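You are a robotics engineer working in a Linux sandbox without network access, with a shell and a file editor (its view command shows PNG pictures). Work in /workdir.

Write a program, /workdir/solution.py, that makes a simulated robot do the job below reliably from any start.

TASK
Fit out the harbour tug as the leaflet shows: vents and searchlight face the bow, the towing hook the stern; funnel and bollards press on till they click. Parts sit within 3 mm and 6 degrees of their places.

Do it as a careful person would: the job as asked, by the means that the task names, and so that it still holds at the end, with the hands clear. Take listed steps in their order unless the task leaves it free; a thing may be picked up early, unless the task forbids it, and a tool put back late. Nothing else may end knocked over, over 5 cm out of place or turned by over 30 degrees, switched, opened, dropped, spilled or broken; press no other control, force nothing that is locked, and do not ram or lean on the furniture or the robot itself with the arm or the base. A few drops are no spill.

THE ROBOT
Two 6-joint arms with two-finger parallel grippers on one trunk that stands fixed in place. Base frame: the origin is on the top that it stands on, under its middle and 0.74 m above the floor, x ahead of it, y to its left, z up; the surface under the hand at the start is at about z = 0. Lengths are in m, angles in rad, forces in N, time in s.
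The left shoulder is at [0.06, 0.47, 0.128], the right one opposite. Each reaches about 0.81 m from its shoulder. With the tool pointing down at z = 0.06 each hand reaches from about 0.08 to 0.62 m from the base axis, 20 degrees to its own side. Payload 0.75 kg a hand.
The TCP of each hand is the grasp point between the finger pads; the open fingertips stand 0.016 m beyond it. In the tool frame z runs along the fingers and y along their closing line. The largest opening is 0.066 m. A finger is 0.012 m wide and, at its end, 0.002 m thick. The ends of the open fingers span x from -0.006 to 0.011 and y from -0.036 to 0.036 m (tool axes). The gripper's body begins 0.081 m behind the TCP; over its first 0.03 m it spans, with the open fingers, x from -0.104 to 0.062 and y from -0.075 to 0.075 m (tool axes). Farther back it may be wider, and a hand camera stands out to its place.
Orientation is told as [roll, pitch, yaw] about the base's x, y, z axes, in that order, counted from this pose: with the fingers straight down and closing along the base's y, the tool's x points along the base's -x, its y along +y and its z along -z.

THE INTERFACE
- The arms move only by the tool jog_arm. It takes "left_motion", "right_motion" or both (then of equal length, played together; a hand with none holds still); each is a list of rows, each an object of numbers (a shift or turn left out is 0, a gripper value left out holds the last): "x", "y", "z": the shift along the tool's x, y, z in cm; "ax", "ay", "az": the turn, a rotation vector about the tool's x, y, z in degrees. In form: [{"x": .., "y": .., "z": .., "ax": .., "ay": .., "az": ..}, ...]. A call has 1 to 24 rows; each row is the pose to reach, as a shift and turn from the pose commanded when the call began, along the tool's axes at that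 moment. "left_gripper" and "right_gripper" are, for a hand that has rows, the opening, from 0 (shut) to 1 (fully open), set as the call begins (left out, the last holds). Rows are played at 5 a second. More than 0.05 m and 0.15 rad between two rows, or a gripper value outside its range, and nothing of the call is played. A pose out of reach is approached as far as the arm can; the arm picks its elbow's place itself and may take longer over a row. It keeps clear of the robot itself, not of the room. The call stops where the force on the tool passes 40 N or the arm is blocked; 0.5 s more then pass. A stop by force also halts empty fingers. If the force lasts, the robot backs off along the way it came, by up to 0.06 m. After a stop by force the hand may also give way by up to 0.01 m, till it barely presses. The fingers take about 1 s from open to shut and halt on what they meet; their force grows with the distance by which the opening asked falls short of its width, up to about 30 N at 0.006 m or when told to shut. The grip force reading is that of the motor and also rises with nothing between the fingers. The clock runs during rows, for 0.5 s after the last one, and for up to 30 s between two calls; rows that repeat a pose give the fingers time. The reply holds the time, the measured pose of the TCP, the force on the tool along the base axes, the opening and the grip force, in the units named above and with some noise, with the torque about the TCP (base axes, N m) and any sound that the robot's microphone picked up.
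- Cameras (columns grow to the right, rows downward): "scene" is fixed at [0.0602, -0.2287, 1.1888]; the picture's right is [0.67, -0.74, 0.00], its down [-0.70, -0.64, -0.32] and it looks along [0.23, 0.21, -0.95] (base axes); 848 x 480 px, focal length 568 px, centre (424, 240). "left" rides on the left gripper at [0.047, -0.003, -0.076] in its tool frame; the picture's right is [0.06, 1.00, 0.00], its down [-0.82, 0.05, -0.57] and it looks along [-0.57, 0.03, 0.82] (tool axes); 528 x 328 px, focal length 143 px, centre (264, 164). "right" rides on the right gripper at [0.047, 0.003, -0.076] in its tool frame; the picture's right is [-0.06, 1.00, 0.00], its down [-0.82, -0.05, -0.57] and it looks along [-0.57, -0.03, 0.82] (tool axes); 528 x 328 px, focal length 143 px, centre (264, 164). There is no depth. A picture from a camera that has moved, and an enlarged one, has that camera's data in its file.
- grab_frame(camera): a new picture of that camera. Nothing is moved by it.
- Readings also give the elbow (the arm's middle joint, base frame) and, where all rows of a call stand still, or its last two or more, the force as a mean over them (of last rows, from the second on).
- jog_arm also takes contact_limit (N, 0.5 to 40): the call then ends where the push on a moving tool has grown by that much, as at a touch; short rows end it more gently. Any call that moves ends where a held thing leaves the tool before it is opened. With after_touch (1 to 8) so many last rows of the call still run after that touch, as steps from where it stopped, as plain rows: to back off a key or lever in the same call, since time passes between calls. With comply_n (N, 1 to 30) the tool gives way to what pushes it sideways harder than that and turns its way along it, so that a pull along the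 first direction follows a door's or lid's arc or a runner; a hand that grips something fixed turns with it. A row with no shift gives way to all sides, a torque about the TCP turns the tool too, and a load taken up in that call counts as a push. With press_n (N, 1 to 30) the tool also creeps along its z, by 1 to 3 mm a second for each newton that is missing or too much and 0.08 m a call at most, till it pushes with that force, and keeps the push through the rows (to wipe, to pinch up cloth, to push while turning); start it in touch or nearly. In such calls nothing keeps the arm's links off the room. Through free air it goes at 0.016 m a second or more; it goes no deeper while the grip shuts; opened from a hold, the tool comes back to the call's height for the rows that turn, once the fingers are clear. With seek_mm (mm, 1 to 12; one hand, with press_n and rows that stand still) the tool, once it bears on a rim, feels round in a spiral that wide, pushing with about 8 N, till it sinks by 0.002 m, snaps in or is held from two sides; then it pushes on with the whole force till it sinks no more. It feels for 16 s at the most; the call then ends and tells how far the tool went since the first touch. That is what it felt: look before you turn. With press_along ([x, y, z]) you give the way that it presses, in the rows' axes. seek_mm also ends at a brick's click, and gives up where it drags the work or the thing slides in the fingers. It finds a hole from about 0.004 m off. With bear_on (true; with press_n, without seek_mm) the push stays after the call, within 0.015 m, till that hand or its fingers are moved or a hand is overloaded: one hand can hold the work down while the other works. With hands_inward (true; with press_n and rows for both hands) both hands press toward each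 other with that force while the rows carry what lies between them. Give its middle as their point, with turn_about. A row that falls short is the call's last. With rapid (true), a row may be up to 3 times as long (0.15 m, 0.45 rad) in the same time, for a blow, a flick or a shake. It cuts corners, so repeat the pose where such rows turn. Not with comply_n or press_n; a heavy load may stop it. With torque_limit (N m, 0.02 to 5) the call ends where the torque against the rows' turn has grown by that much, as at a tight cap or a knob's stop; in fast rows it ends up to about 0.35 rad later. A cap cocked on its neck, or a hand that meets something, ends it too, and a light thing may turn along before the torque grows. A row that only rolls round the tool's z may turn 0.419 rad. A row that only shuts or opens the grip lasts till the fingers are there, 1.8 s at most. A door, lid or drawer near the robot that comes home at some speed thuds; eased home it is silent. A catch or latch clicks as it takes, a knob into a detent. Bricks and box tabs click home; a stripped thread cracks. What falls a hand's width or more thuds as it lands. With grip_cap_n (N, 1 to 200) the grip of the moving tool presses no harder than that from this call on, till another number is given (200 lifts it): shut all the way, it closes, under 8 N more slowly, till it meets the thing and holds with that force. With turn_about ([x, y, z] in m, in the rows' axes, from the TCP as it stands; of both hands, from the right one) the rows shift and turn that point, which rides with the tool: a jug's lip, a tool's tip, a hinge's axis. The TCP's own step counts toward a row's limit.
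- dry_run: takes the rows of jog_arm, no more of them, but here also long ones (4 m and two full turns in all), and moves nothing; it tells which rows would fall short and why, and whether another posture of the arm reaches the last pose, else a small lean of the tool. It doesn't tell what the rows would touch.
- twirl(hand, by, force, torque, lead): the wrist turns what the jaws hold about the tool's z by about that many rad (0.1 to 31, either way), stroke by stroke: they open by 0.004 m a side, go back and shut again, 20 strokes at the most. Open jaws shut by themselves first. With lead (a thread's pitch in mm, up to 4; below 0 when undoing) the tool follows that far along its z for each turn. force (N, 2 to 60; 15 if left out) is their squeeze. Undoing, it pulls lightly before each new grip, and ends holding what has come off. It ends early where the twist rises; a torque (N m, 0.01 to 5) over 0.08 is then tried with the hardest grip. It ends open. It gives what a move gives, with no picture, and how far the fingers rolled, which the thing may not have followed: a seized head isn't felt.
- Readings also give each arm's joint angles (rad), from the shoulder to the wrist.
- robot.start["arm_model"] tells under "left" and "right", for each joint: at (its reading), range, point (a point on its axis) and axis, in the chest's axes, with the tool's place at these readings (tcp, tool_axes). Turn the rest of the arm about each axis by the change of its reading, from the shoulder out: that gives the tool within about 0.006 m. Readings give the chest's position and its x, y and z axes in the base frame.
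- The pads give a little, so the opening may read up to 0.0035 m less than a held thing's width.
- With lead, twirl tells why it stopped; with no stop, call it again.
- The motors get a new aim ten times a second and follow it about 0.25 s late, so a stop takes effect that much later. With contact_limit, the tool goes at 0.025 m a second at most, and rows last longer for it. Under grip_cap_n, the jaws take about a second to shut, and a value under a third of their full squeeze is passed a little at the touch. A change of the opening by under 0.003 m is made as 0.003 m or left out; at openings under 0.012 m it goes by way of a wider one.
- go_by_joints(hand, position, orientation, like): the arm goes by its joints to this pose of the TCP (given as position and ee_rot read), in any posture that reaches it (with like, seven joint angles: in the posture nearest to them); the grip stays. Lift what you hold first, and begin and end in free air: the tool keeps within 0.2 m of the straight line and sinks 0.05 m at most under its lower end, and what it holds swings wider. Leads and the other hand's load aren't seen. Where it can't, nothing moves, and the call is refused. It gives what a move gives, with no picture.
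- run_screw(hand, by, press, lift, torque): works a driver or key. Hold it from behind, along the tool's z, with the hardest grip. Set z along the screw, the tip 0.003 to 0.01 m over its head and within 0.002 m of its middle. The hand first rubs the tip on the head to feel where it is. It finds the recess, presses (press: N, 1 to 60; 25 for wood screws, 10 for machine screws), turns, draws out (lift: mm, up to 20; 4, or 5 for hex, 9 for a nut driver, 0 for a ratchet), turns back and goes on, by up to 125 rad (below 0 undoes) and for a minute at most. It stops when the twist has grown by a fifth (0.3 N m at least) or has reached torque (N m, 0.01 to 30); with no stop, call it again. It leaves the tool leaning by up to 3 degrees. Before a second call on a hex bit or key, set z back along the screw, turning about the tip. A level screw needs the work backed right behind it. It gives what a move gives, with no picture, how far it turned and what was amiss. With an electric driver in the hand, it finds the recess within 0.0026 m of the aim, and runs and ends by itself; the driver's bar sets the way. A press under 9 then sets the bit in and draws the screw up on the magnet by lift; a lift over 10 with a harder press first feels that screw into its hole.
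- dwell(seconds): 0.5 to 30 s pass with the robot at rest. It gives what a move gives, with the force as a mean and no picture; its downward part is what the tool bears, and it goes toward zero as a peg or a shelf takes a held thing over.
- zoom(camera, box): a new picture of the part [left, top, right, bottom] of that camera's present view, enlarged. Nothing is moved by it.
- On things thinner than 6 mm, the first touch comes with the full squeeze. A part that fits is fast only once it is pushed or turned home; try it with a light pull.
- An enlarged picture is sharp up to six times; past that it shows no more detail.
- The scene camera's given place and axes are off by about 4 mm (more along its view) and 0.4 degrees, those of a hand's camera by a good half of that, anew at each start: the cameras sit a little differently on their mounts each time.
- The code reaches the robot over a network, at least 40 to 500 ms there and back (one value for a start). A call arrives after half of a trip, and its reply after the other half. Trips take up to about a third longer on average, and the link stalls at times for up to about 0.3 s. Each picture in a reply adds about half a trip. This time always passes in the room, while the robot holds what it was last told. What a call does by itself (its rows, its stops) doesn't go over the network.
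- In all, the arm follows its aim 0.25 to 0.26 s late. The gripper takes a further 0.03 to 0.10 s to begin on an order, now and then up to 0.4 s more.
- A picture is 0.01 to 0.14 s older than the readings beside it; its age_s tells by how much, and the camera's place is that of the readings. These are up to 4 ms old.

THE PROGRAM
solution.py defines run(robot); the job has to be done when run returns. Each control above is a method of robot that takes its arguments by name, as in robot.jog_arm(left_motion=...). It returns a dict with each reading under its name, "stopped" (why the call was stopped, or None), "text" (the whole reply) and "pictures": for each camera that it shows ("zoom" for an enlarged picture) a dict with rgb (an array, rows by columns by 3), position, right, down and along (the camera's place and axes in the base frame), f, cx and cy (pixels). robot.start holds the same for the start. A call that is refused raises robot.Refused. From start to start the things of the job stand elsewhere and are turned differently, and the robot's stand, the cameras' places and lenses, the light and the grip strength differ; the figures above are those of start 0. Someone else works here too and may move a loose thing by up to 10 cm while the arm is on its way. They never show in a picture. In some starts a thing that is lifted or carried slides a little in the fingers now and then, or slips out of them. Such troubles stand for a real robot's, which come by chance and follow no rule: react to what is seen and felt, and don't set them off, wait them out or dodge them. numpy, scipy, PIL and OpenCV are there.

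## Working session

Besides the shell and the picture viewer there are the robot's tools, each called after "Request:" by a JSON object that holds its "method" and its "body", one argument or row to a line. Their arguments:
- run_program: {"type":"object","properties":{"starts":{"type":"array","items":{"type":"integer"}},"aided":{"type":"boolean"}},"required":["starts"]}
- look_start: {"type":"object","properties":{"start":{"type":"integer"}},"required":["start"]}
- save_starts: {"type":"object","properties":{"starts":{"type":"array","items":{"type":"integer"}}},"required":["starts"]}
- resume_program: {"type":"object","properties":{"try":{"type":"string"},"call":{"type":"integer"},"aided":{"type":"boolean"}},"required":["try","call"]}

Start 0 reads:
time: 0.0
left_position: [0.3028, 0.1827, 0.299]
left_ee_rot: [0.008, 0.011, -0.002]
left_force: [0.0, 0.4, -0.6]
left_wrist_torque: [0.04, -0.04, 0.0]
left_grip_width: 0.066
left_finger_force: 0.0
left_joint angles: [0.869, 0.099, 0.0, 1.208, 0.002, 1.848, 0.866]
left_elbow: [0.1182, 0.4021, 0.421]
right_position: [0.3334, -0.114, 0.2537]
right_ee_rot: [-0.01, 0.01, 0.007]
right_force: [-0.1, -0.2, 0.0]
right_wrist_torque: [0.02, 0.0, -0.01]
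right_grip_width: 0.066
right_finger_force: 0.1
right_joint angles: [0.915, 0.351, 0.0, 1.004, 0.003, 1.801, 0.908]
right_elbow: [0.157, -0.3439, 0.3889]
chest position: [-0.0001, -0.0001, 0.128]
chest axes: [[1.0, -0.0002, 0.0], [0.0002, 1.0, 0.0], [0.0, 0.0, 1.0]]
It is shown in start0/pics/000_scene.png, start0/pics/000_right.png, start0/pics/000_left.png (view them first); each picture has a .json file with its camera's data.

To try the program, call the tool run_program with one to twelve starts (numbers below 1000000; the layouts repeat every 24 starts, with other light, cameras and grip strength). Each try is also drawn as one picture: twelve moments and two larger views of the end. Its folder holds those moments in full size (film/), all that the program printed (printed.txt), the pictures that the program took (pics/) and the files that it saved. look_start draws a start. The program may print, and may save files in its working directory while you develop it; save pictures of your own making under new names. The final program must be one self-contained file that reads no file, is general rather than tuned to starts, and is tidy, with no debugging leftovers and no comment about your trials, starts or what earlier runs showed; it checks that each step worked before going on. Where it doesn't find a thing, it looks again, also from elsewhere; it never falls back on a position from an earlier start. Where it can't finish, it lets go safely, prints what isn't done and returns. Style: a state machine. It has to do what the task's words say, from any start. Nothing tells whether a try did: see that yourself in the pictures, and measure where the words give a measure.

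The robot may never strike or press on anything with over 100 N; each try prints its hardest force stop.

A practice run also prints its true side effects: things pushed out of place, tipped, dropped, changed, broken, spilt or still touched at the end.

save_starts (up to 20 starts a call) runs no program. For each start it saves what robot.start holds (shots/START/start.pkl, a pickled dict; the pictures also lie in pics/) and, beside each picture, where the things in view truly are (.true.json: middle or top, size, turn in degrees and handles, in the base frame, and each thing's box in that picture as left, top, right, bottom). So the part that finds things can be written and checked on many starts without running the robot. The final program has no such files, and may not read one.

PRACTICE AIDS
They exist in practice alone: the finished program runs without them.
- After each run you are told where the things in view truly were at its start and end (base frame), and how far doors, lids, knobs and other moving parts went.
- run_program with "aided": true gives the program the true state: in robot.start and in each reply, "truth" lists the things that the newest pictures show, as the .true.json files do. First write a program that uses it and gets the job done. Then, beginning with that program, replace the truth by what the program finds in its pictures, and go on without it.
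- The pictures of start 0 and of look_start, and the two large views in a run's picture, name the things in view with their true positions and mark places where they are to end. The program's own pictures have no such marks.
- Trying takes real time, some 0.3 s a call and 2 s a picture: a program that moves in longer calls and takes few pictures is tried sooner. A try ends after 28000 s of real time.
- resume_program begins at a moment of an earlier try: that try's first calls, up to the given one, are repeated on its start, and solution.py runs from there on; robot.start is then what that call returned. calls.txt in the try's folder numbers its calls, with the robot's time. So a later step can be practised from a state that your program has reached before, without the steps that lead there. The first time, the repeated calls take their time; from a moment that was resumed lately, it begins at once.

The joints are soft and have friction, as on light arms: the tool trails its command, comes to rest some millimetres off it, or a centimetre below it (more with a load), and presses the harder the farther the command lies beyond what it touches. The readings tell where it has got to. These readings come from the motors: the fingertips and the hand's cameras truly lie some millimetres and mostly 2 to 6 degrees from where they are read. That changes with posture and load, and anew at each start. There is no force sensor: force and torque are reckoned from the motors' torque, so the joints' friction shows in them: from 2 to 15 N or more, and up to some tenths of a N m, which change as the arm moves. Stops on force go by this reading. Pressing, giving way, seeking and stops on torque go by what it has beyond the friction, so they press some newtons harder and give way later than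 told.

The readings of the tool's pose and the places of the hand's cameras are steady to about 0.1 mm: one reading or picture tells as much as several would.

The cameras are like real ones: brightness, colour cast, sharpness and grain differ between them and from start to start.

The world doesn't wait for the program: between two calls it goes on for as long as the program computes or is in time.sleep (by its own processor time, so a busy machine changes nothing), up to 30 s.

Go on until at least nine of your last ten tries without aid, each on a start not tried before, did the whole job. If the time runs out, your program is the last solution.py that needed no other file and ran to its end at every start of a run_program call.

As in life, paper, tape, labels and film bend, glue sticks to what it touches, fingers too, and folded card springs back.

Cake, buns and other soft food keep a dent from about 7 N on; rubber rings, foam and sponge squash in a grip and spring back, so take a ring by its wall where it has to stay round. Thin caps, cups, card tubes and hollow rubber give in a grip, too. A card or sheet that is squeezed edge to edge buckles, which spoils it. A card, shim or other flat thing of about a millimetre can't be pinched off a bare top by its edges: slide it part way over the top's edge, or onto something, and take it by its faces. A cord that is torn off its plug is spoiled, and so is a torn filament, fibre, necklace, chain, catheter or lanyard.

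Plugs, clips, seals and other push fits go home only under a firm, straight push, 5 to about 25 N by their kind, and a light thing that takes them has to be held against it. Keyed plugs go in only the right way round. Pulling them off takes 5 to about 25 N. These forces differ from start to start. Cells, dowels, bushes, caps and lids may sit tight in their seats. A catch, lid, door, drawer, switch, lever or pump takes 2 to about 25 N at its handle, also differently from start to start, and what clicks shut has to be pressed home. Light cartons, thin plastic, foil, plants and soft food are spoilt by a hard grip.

```bash
cd /workdir; ls -laR . | head -50; cat start0/pics/*.json; nproc; free -g; python3 -c "import numpy, scipy, cv2, PIL, sys; print(sys.version, numpy.__version__, scipy.__version__, cv2.__version__)"
```

```text
.:
total 16
drwxr-xr-x  4 agent agent 4096 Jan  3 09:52 .
drwxr-xr-x 22 root  root  4096 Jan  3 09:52 ..
drwxr-xr-x  2 agent agent 4096 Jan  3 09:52 pics
drwxr-xr-x  3 agent agent 4096 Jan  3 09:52 start0

./pics:
total 8
drwxr-xr-x 2 agent agent 4096 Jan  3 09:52 .
drwxr-xr-x 4 agent agent 4096 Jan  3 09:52 ..

./start0:
total 12
drwxr-xr-x 3 agent agent 4096 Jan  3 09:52 .
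drwxr-xr-x 4 agent agent 4096 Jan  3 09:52 ..
drwxr-xr-x 2 agent agent 4096 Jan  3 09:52 pics

./start0/pics:
total 1008
drwxr-xr-x 2 agent agent   4096 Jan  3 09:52 .
drwxr-xr-x 3 agent agent   4096 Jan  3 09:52 ..
-rw-r--r-- 1 agent agent    196 Jan  1  1970 000_left.json
-rw-r--r-- 1 agent agent 235612 Jan  1  1970 000_left.png
-rw-r--r-- 1 agent agent    200 Jan  1  1970 000_right.json
-rw-r--r-- 1 agent agent 222748 Jan  1  1970 000_right.png
-rw-r--r-- 1 agent agent    197 Jan  1  1970 000_scene.json
-rw-r--r-- 1 agent agent 548581 Jan  1  1970 000_scene.png
{"position": [0.2575, 0.1784, 0.3746], "right": [-0.0569, 0.9983, 0.0095], "down": [0.8224, 0.0414, 0.5674], "along": [0.5661, 0.04, -0.8234], "f": 142.6, "cx": 264.0, "cy": 164.0, "age_s": 0.041}{"position": [0.2881, -0.1114, 0.3307], "right": [0.0526, 0.9986, -0.0117], "down": [0.823, -0.0367, 0.5669], "along": [0.5657, -0.0395, -0.8237], "f": 142.6, "cx": 264.0, "cy": 164.0, "age_s": 0.023}{"position": [0.0602, -0.2287, 1.1888], "right": [0.6698, -0.7426, 0.0], "down": [-0.7048, -0.6357, -0.315], "along": [0.2339, 0.211, -0.9491], "f": 568.1, "cx": 424.0, "cy": 240.0, "age_s": 0.074}2
               total        used        free      shared  buff/cache   available
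Mem:               3           0           3           0           0           3
Swap:              0           0           0
3.13.15 (main, Aug  5 2026, 12:25:43) [GCC 15.3.0] 2.3.5 1.16.1 4.12.0
```

View /workdir/start0/pics/000_scene.png

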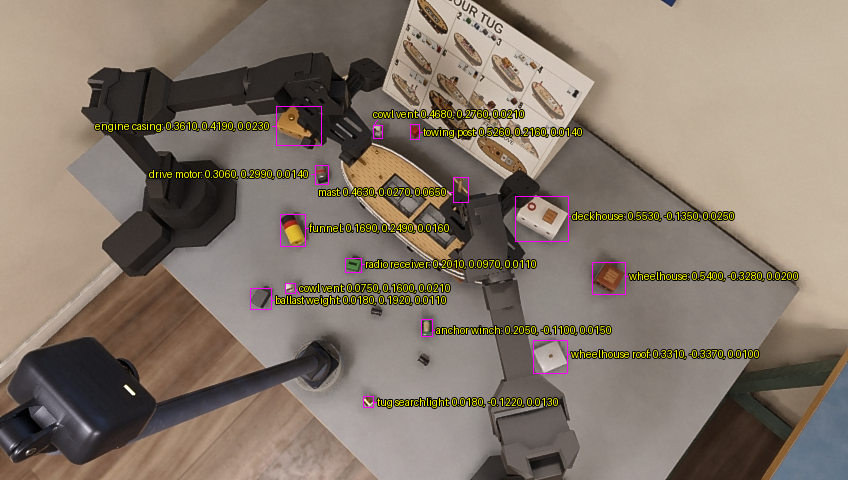

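View /workdir/start0/pics/000_right.png

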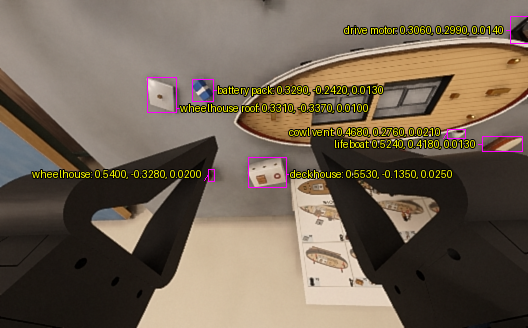

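View /workdir/start0/pics/000_left.png

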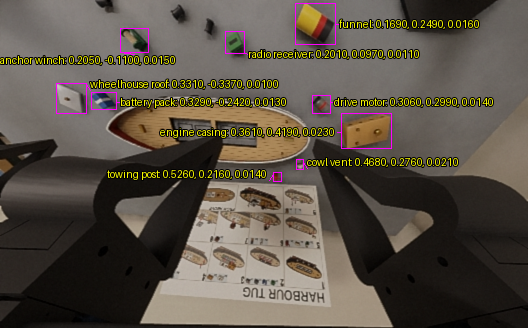

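Request:
{"method": "save_starts", "body": {
  "starts": [0,1,2,3,4,5,6,7,8,9,10,11]
}}

```text
shots/0: start.pkl, pics/000_scene.true.json, pics/000_right.true.json, pics/000_left.true.json
shots/1: start.pkl, pics/000_scene.true.json, pics/000_right.true.json, pics/000_left.true.json
shots/2: start.pkl, pics/000_scene.true.json, pics/000_right.true.json, pics/000_left.true.json
shots/3: start.pkl, pics/000_scene.true.json, pics/000_right.true.json, pics/000_left.true.json
shots/4: start.pkl, pics/000_scene.true.json, pics/000_right.true.json, pics/000_left.true.json
shots/5: start.pkl, pics/000_scene.true.json, pics/000_right.true.json, pics/000_left.true.json
shots/6: start.pkl, pics/000_scene.true.json, pics/000_right.true.json, pics/000_left.true.json
shots/7: start.pkl, pics/000_scene.true.json, pics/000_right.true.json, pics/000_left.true.json
shots/8: start.pkl, pics/000_scene.true.json, pics/000_right.true.json, pics/000_left.true.json
shots/9: start.pkl, pics/000_scene.true.json, pics/000_right.true.json, pics/000_left.true.json
shots/10: start.pkl, pics/000_scene.true.json, pics/000_right.true.json, pics/000_left.true.json
shots/11: start.pkl, pics/000_scene.true.json, pics/000_right.true.json, pics/000_left.true.json
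```

```bash
cd /workdir; ls -R shots/0; cat shots/0/pics/000_scene.true.json; echo; python3 -c "
import pickle
s=pickle.load(open('shots/0/start.pkl','rb'))
for k,v in s.items():
    if k=='pictures':
        for c,p in v.items(): print(c,{a:(b if a!='rgb' else b.shape) for a,b in p.items()})
    else: print(k,':',v)
"
```

```text
shots/0:
pics
start.pkl

shots/0/pics:
000_left.json
000_left.png
000_left.true.json
000_right.json
000_right.png
000_right.true.json
000_scene.json
000_scene.png
000_scene.true.json
{"time_s": 0.0, "things": [{"name": "ballast weight", "centre": [0.018, 0.192, 0.011], "size": [0.034, 0.026, 0.022], "yaw": -165.0, "tilt": 0, "foot_top_z": [0.0, 0.022], "box": [250, 288, 271, 309]}, {"name": "drive motor", "centre": [0.306, 0.299, 0.014], "size": [0.035, 0.022, 0.028], "yaw": -124.0, "tilt": 0, "foot_top_z": [0.0, 0.028], "box": [315, 165, 328, 184]}, {"name": "battery pack", "centre": [0.329, -0.242, 0.013], "size": [0.035, 0.019, 0.026], "yaw": 24.0, "tilt": 0, "foot_top_z": [0.0, 0.026]}, {"name": "radio receiver", "centre": [0.201, 0.097, 0.011], "size": [0.028, 0.022, 0.021], "yaw": -62.0, "tilt": 0, "foot_top_z": [0.0, 0.021], "box": [345, 258, 361, 272]}, {"name": "engine casing", "centre": [0.361, 0.419, 0.023], "size": [0.092, 0.058, 0.046], "yaw": 109.0, "tilt": 0, "foot_top_z": [0.0, 0.046], "box": [276, 106, 321, 145]}, {"name": "cowl vent", "centre": [0.075, 0.16, 0.021], "size": [0.015, 0.017, 0.042], "yaw": -115.0, "tilt": 0, "foot_top_z": [0.0, 0.043], "box": [285, 283, 295, 293]}, {"name": "cowl vent", "centre": [0.468, 0.276, 0.021], "size": [0.015, 0.017, 0.042], "yaw": -164.0, "tilt": 0, "foot_top_z": [0.0, 0.043], "box": [373, 125, 382, 138]}, {"name": "deckhouse", "centre": [0.553, -0.135, 0.025], "size": [0.092, 0.058, 0.05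], "yaw": -80.0, "tilt": 0, "foot_top_z": [0.0, 0.05], "box": [515, 196, 568, 241]}, {"name": "wheelhouse", "centre": [0.54, -0.328, 0.02], "size": [0.044, 0.046, 0.039], "yaw": -83.0, "tilt": 0, "foot_top_z": [0.0, 0.039], "box": [592, 262, 625, 294]}, {"name": "wheelhouse roof", "centre": [0.331, -0.337, 0.01], "size": [0.05, 0.054, 0.019], "yaw": 64.0, "tilt": 0, "foot_top_z": [0.0, 0.019], "box": [533, 340, 567, 373]}, {"name": "tug searchlight", "centre": [0.018, -0.122, 0.013], "size": [0.015, 0.015, 0.027], "yaw": -95.0, "tilt": 0, "foot_top_z": [0.0, 0.027], "box": [363, 396, 373, 407]}, {"name": "mast", "centre": [0.463, 0.027, 0.065], "size": [0.018, 0.044, 0.131], "yaw": 172.0, "tilt": 0, "foot_top_z": [0.0, 0.131], "box": [453, 177, 468, 202]}, {"name": "anchor winch", "centre": [0.205, -0.11, 0.015], "size": [0.022, 0.032, 0.029], "yaw": 132.0, "tilt": 0, "foot_top_z": [0.0, 0.029], "box": [421, 319, 432, 336]}, {"name": "towing post", "centre": [0.526, 0.216, 0.014], "size": [0.024, 0.014, 0.028], "yaw": -101.0, "tilt": 0, "foot_top_z": [0.0, 0.028], "box": [410, 124, 419, 139]}, {"name": "lifeboat", "centre": [0.524, 0.418, 0.013], "size": [0.056, 0.025, 0.026], "yaw": -30.0, "tilt": 0, "foot_top_z": [0.0, 0.026]}, {"name": "funnel", "centre": [0.169, 0.249, 0.016], "size": [0.032, 0.032, 0.062], "yaw": 69.0, "tilt": 90, "foot_top_z": [0.0, 0.032], "box": [280, 214, 305, 246]}]}
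stopped : None
text : time: 0.0
left_position: [0.3028, 0.1827, 0.299]
left_ee_rot: [0.008, 0.011, -0.002]
left_force: [0.0, 0.4, -0.6]
left_wrist_torque: [0.04, -0.04, 0.0]
left_grip_width: 0.066
left_finger_force: 0.0
left_joint angles: [0.869, 0.099, 0.0, 1.208, 0.002, 1.848, 0.866]
left_elbow: [0.1182, 0.4021, 0.421]
right_position: [0.3334, -0.114, 0.2537]
right_ee_rot: [-0.01, 0.01, 0.007]
right_force: [-0.1, -0.2, 0.0]
right_wrist_torque: [0.02, 0.0, -0.01]
right_grip_width: 0.066
right_finger_force: 0.1
right_joint angles: [0.915, 0.351, 0.0, 1.004, 0.003, 1.801, 0.908]
right_elbow: [0.157, -0.3439, 0.3889]
chest position: [-0.0001, -0.0001, 0.128]
chest axes: [[1.0, -0.0002, 0.0], [0.0002, 1.0, 0.0], [0.0, 0.0, 1.0]]
time : 0.0
left_position : [0.3028, 0.1827, 0.299]
left_ee_rot : [0.008, 0.011, -0.002]
left_force : [0.0, 0.4, -0.6]
left_wrist_torque : [0.04, -0.04, 0.0]
left_grip_width : 0.066
left_finger_force : 0.0
left_joint angles : [0.869, 0.099, 0.0, 1.208, 0.002, 1.848, 0.866]
left_elbow : [0.1182, 0.4021, 0.421]
right_position : [0.3334, -0.114, 0.2537]
right_ee_rot : [-0.01, 0.01, 0.007]
right_force : [-0.1, -0.2, 0.0]
right_wrist_torque : [0.02, 0.0, -0.01]
right_grip_width : 0.066
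right_finger_force : 0.1
right_joint angles : [0.915, 0.351, 0.0, 1.004, 0.003, 1.801, 0.908]
right_elbow : [0.157, -0.3439, 0.3889]
chest position : [-0.0001, -0.0001, 0.128]
chest axes : [[1.0, -0.0002, 0.0], [0.0002, 1.0, 0.0], [0.0, 0.0, 1.0]]
scene {'position': array([ 0.0602, -0.2287,  1.1888]), 'right': array([ 0.6698, -0.7426,  0.    ]), 'down': array([-0.7048, -0.6357, -0.315 ]), 'along': array([ 0.2339,  0.211 , -0.9491]), 'f': 568.1, 'cx': 424.0, 'cy': 240.0, 'age_s': 0.074, 'rgb': (480, 848, 3)}
right {'position': array([ 0.2881, -0.1114,  0.3307]), 'right': array([ 0.0526,  0.9986, -0.0117]), 'down': array([ 0.823 , -0.0367,  0.5669]), 'along': array([ 0.5657, -0.0395, -0.8237]), 'f': 142.6, 'cx': 264.0, 'cy': 164.0, 'age_s': 0.023, 'rgb': (328, 528, 3)}
left {'position': array([0.2575, 0.1784, 0.3746]), 'right': array([-0.0569,  0.9983,  0.0095]), 'down': array([0.8224, 0.0414, 0.5674]), 'along': array([ 0.5661,  0.04  , -0.8234]), 'f': 142.6, 'cx': 264.0, 'cy': 164.0, 'age_s': 0.041, 'rgb': (328, 528, 3)}
arm_model : {'left': {'at': [0.86848, 0.10001, 0.0, 1.20812, 0.00262, 1.84795, 0.86586], 'range': [[-3.05433, 3.05433], [-1.81514, 1.22173], [0.0, 0.0], [0.03491, 3.10669], [-3.05433, 3.05433], [-1.8326, 2.19911], [-3.05433, 3.05433]], 'point': [[0.06, 0.47, -0.048], [0.06, 0.47, 0.0], [0.06, 0.47, 0.0], [0.1176, 0.4019, 0.2926], [0.2424, 0.2545, 0.3445], [0.3048, 0.1808, 0.3705], [0.3036, 0.1818, 0.2657]], 'axis': [[0.0, 0.0, -1.0], [0.7633, 0.646, 0.0], [0.0, 0.0, 0.0], [0.7633, 0.646, 0.0], [-0.6239, 0.7371, -0.2596], [0.7637, 0.6455, -0.0025], [0.0113, -0.0095, 0.9999]], 'slides': [False, False, False, False, False, False, False], 'tcp': [0.3026, 0.1827, 0.1707], 'tool_axes': [[-0.9999, 0.0023, 0.0105], [0.0024, 1.0, 0.0095], [-0.0105, 0.0095, -0.9999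]]}, 'right': {'at': [0.9149, 0.35133, 0.0, 1.00391, 0.00332, 1.80188, 0.90687], 'range': [[-3.05433, 3.05433], [-1.81514, 1.22173], [0.0, 0.0], [0.03491, 3.10669], [-3.05433, 3.05433], [-1.8326, 2.19911], [-3.05433, 3.05433]], 'point': [[0.06, -0.47, -0.048], [0.06, -0.47, 0.0], [0.06, -0.47, 0.0], [0.1571, -0.3439, 0.2612], [0.2762, -0.189, 0.304], [0.3358, -0.1116, 0.3254], [0.3346, -0.1127, 0.2206]], 'axis': [[0.0, 0.0, 1.0], [-0.7925, 0.6099, 0.0], [0.0, 0.0, 0.0], [-0.7925, 0.6099, 0.0], [0.5958, 0.7741, 0.2138], [-0.7929, 0.6094, 0.0032], [-0.012, -0.0104, -0.9999]], 'slides': [False, False, False, False, False, False, False], 'tcp': [0.3335, -0.1137, 0.1256], 'tool_axes': [[-0.9999, -0.0078, 0.0113], [-0.0079, 0.9999, -0.0104], [-0.0113, -0.0104, -0.9999]]}}
```

View /workdir/shots/0/pics/000_scene.png

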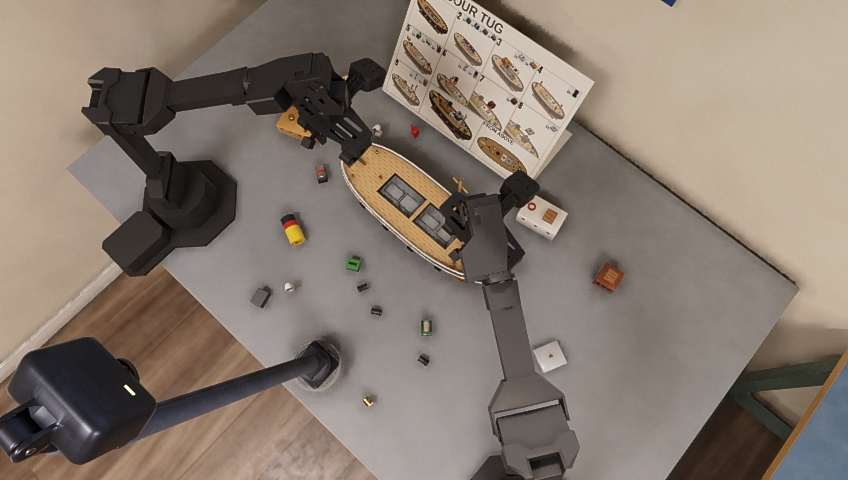

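```bash
cd /workdir; python3 -c "
from PIL import Image
ims=[Image.open(f'shots/{i}/pics/000_scene.png') for i in range(1,7)]
W,H=ims[0].size
m=Image.new('RGB',(W*2,H*3))
for i,im in enumerate(ims): m.paste(im,((i%2)*W,(i//2)*H))
m.save('m1.png')
"
cat > solution.py <<'E'
import json, numpy as np
from PIL import Image
def run(robot):
    print(json.dumps(robot.start.get('truth')))
    print([k for k in robot.start])
    print([k for k in dir(robot) if not k.startswith('_')])
    for i,b in enumerate([[380,0,600,190],[380,0,520,80],[460,30,600,110],[380,50,520,130],[440,100,580,185],[330,130,500,290]]):
        r=robot.zoom(camera='scene',box=b)
        print(r['text'], {k:(v if k!='rgb' else v.shape) for k,v in r['pictures']['zoom'].items()})
        print(json.dumps(r.get('truth'))[:300])
E
```

```text
(no output)
```

View /workdir/m1.png

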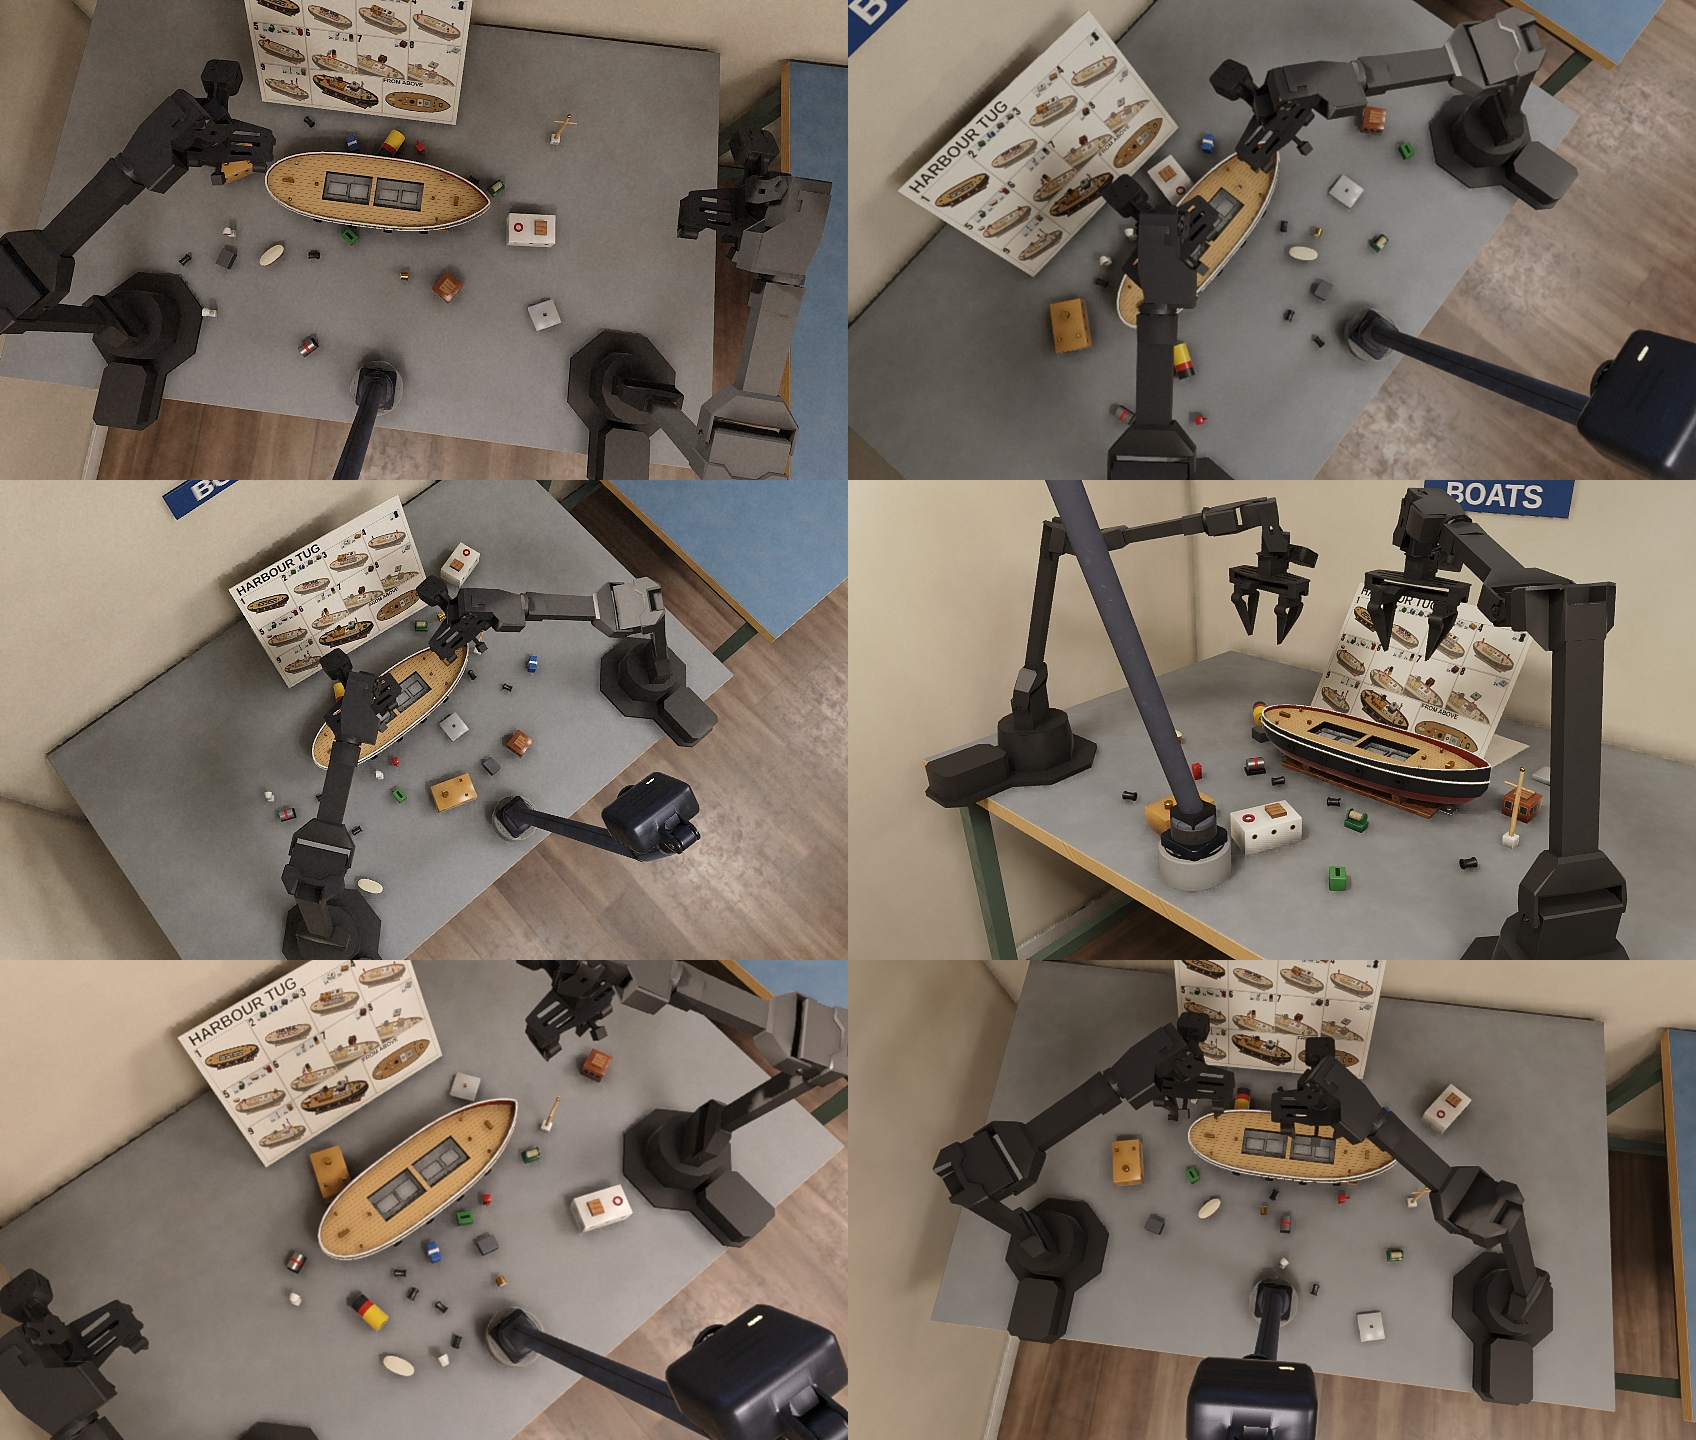

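Request:
{"method": "run_program", "body": {
  "starts": [0],
  "aided": true
}}

```text
start 0: the program ran to its end; ended at 1 s after 6 calls; force stops 0; side effects: none; picture: runs/002_start0/film.png
truly, at the start (base frame, m): ballast weight middle [0.018, 0.192, 0.011], turned -165.0 degrees; drive motor middle [0.306, 0.299, 0.014], turned -124.0 degrees; battery pack middle [0.329, -0.242, 0.013], turned 24.0 degrees; radio receiver middle [0.201, 0.097, 0.011], turned -62.0 degrees; engine casing middle [0.361, 0.419, 0.023], turned 109.0 degrees; cowl vent middle [0.075, 0.16, 0.021], turned -115.0 degrees; cowl vent middle [0.468, 0.276, 0.021], turned -164.0 degrees; deckhouse middle [0.553, -0.135, 0.025], turned -80.0 degrees; wheelhouse middle [0.54, -0.328, 0.02], turned -83.0 degrees; wheelhouse roof middle [0.331, -0.337, 0.01], turned 64.0 degrees; tug searchlight middle [0.018, -0.122, 0.013], turned -95.0 degrees; mast middle [0.463, 0.027, 0.065], turned 172.0 degrees; anchor winch middle [0.205, -0.11, 0.015], turned 132.0 degrees; towing post middle [0.526, 0.216, 0.014], turned -101.0 degrees; lifeboat middle [0.524, 0.418, 0.013], turned -30.0 degrees; funnel middle [0.169, 0.249, 0.016], turned 69.0 degrees
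truly, at the end (base frame, m): ballast weight middle [0.018, 0.192, 0.011], turned -165.0 degrees; drive motor middle [0.306, 0.299, 0.014], turned -124.0 degrees; battery pack middle [0.329, -0.242, 0.013], turned 24.0 degrees; radio receiver middle [0.201, 0.097, 0.011], turned -62.0 degrees; engine casing middle [0.361, 0.419, 0.023], turned 109.0 degrees; cowl vent middle [0.075, 0.16, 0.021], turned -115.0 degrees; cowl vent middle [0.468, 0.276, 0.021], turned -164.0 degrees; deckhouse middle [0.553, -0.135, 0.025], turned -80.0 degrees; wheelhouse middle [0.54, -0.328, 0.02], turned -83.0 degrees; wheelhouse roof middle [0.331, -0.337, 0.01], turned 64.0 degrees; tug searchlight middle [0.018, -0.122, 0.013], turned -95.0 degrees; mast middle [0.463, 0.027, 0.065], turned 172.0 degrees; anchor winch middle [0.205, -0.11, 0.015], turned 132.0 degrees; towing post middle [0.526, 0.216, 0.014], turned -101.0 degrees; lifeboat middle [0.524, 0.418, 0.013], turned -30.0 degrees; funnel middle [0.169, 0.249, 0.016], turned 69.0 degrees
], "yaw": -124.0, "tilt": 0, "foot_top_z": [0.0, 0.028]}, {"name": "
6.00 times; it has an f, cx and cy of its own {'position': array([ 0.0602, -0.2287,  1.1888]), 'right': array([ 0.6698, -0.7426,  0.    ]), 'down': array([-0.7048, -0.6357, -0.315 ]), 'along': array([ 0.2339,  0.211 , -0.9491]), 'f': 3408.8, 'cx': -212.0, 'cy': 1260.0, 'age_s': 0.076, 'rgb': (480, 848, 3)}
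[{"name": "ballast weight", "centre": [0.018, 0.192, 0.011], "size": [0.034, 0.026, 0.022], "yaw": -165.0, "tilt": 0, "foot_top_z": [0.0, 0.022]}, {"name": "drive motor", "centre": [0.306, 0.299, 0.014], "size": [0.035, 0.022, 0.028], "yaw": -124.0, "tilt": 0, "foot_top_z": [0.0, 0.028]}, {"name": "
6.00 times; it has an f, cx and cy of its own {'position': array([ 0.0602, -0.2287,  1.1888]), 'right': array([ 0.6698, -0.7426,  0.    ]), 'down': array([-0.7048, -0.6357, -0.315 ]), 'along': array([ 0.2339,  0.211 , -0.9491]), 'f': 3408.8, 'cx': 268.0, 'cy': 1140.0, 'age_s': 0.057, 'rgb': (480, 848, 3)}
[{"name": "ballast weight", "centre": [0.018, 0.192, 0.011], "size": [0.034, 0.026, 0.022], "yaw": -165.0, "tilt": 0, "foot_top_z": [0.0, 0.022]}, {"name": "drive motor", "centre": [0.306, 0.299, 0.014], "size": [0.035, 0.022, 0.028], "yaw": -124.0, "tilt": 0, "foot_top_z": [0.0, 0.028]}, {"name": "
5.65 times; it has an f, cx and cy of its own {'position': array([ 0.0602, -0.2287,  1.1888]), 'right': array([ 0.6698, -0.7426,  0.    ]), 'down': array([-0.7048, -0.6357, -0.315 ]), 'along': array([ 0.2339,  0.211 , -0.9491]), 'f': 3208.3, 'cx': -61.6, 'cy': 790.6, 'age_s': 0.094, 'rgb': (480, 848, 3)}
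[{"name": "ballast weight", "centre": [0.018, 0.192, 0.011], "size": [0.034, 0.026, 0.022], "yaw": -165.0, "tilt": 0, "foot_top_z": [0.0, 0.022]}, {"name": "drive motor", "centre": [0.306, 0.299, 0.014], "size": [0.035, 0.022, 0.028], "yaw": -124.0, "tilt": 0, "foot_top_z": [0.0, 0.028]}, {"name": "
3.00 times; it has an f, cx and cy of its own {'position': array([ 0.0602, -0.2287,  1.1888]), 'right': array([ 0.6698, -0.7426,  0.    ]), 'down': array([-0.7048, -0.6357, -0.315 ]), 'along': array([ 0.2339,  0.211 , -0.9491]), 'f': 1704.4, 'cx': 451.0, 'cy': 330.0, 'age_s': 0.065, 'rgb': (480, 848, 3)}
[{"name": "ballast weight", "centre": [0.018, 0.192, 0.011], "size": [0.034, 0.026, 0.022], "yaw": -165.0, "tilt": 0, "foot_top_z": [0.0, 0.022]}, {"name": "drive motor", "centre": [0.306, 0.299, 0.014], "size": [0.035, 0.022, 0.028], "yaw": -124.0, "tilt": 0, "foot_top_z": [0.0, 0.028]}, {"name": "
```

```bash
cd /workdir; ls -R runs/002_start0 | head -60; head -c 3500 runs/002_start0/printed.txt; cat runs/002_start0/calls.txt
```

```text
runs/002_start0:
calls.txt
film
film.png
pics
printed.txt
solution.py

runs/002_start0/film:
00_0s.png
01_0s.png
02_0s.png
03_0s.png
04_0s.png
05_0s.png
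06_1s.png
07_1s.png
08_1s.png
09_1s.png
10_1s.png
11_1s.png

runs/002_start0/pics:
000_left.json
000_left.png
000_right.json
000_right.png
000_scene.json
000_scene.png
001_zoom.json
001_zoom.png
002_zoom.json
002_zoom.png
003_zoom.json
003_zoom.png
004_zoom.json
004_zoom.png
005_zoom.json
005_zoom.png
006_zoom.json
006_zoom.png
[{"name": "ballast weight", "centre": [0.018, 0.192, 0.011], "size": [0.034, 0.026, 0.022], "yaw": -165.0, "tilt": 0, "foot_top_z": [0.0, 0.022]}, {"name": "drive motor", "centre": [0.306, 0.299, 0.014], "size": [0.035, 0.022, 0.028], "yaw": -124.0, "tilt": 0, "foot_top_z": [0.0, 0.028]}, {"name": "battery pack", "centre": [0.329, -0.242, 0.013], "size": [0.035, 0.019, 0.026], "yaw": 24.0, "tilt": 0, "foot_top_z": [0.0, 0.026]}, {"name": "radio receiver", "centre": [0.201, 0.097, 0.011], "size": [0.028, 0.022, 0.021], "yaw": -62.0, "tilt": 0, "foot_top_z": [0.0, 0.021]}, {"name": "engine casing", "centre": [0.361, 0.419, 0.023], "size": [0.092, 0.058, 0.046], "yaw": 109.0, "tilt": 0, "foot_top_z": [0.0, 0.046]}, {"name": "cowl vent", "centre": [0.075, 0.16, 0.021], "size": [0.015, 0.017, 0.042], "yaw": -115.0, "tilt": 0, "foot_top_z": [0.0, 0.043]}, {"name": "cowl vent", "centre": [0.468, 0.276, 0.021], "size": [0.015, 0.017, 0.042], "yaw": -164.0, "tilt": 0, "foot_top_z": [0.0, 0.043]}, {"name": "deckhouse", "centre": [0.553, -0.135, 0.025], "size": [0.092, 0.058, 0.05], "yaw": -80.0, "tilt": 0, "foot_top_z": [0.0, 0.05]}, {"name": "wheelhouse", "centre": [0.54, -0.328, 0.02], "size": [0.044, 0.046, 0.039], "yaw": -83.0, "tilt": 0, "foot_top_z": [0.0, 0.039]}, {"name": "wheelhouse roof", "centre": [0.331, -0.337, 0.01], "size": [0.05, 0.054, 0.019], "yaw": 64.0, "tilt": 0, "foot_top_z": [0.0, 0.019]}, {"name": "tug searchlight", "centre": [0.018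, -0.122, 0.013], "size": [0.015, 0.015, 0.027], "yaw": -95.0, "tilt": 0, "foot_top_z": [0.0, 0.027]}, {"name": "mast", "centre": [0.463, 0.027, 0.065], "size": [0.018, 0.044, 0.131], "yaw": 172.0, "tilt": 0, "foot_top_z": [0.0, 0.131]}, {"name": "anchor winch", "centre": [0.205, -0.11, 0.015], "size": [0.022, 0.032, 0.029], "yaw": 132.0, "tilt": 0, "foot_top_z": [0.0, 0.029]}, {"name": "towing post", "centre": [0.526, 0.216, 0.014], "size": [0.024, 0.014, 0.028], "yaw": -101.0, "tilt": 0, "foot_top_z": [0.0, 0.028]}, {"name": "lifeboat", "centre": [0.524, 0.418, 0.013], "size": [0.056, 0.025, 0.026], "yaw": -30.0, "tilt": 0, "foot_top_z": [0.0, 0.026]}, {"name": "funnel", "centre": [0.169, 0.249, 0.016], "size": [0.032, 0.032, 0.062], "yaw": 69.0, "tilt": 90, "foot_top_z": [0.0, 0.032]}]
['stopped', 'text', 'time', 'left_position', 'left_ee_rot', 'left_force', 'left_wrist_torque', 'left_grip_width', 'left_finger_force', 'left_joint angles', 'left_elbow', 'right_position', 'right_ee_rot', 'right_force', 'right_wrist_torque', 'right_grip_width', 'right_finger_force', 'right_joint angles', 'right_elbow', 'chest position', 'chest axes', 'truth', 'pictures', 'arm_model']
['Refused', 'start']
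2.53 times; it has an f, cx and cy of its own {'position': array([ 0.0602, -0.2287,  1.1888]), 'right': array([ 0.6698, -0.7426,  0.    ]), 'down': array([-0.7048, -0.6357, -0.315 ]), 'along': array([ 0.2339,  0.211 , -0.9491]), 'f': 1435.3, 'cx': 257.3, 'cy': 606.3, 'age_s': 0.088, 'rgb': (480, 848, 3)}
[{"name": "ballast weight", "centre": [0.018, 0.192, 0.011], "size": [0.034, 0.026, 0.022], "yaw": -165.0, "tilt": 0, "foot_top_z": [0.0, 0.022]}, {"name": "drive motor", "centre": [0.306, 0.299, 0.014], "size": [0.035, 0.022, 0.028], "yaw": -124.0, "tilt": 0, "foot_top_z": [0.0, 0.028]}, {"name": "
6.00 times; it has an f, cx and cy of its own {'position': array([ 0.0602, -0.2287,  1.1888]), 'right': array([ 0.6698, -0.7426,  0.    ]), 'down': array([-0.7048, -0.6357, -0.315 ]), 'along': array([ 0.2339,  0.211 1 0.1 s zoom
2 0.2 s zoom
3 0.4 s zoom
4 0.6 s zoom
5 0.8 s zoom
6 0.9 s zoom
```

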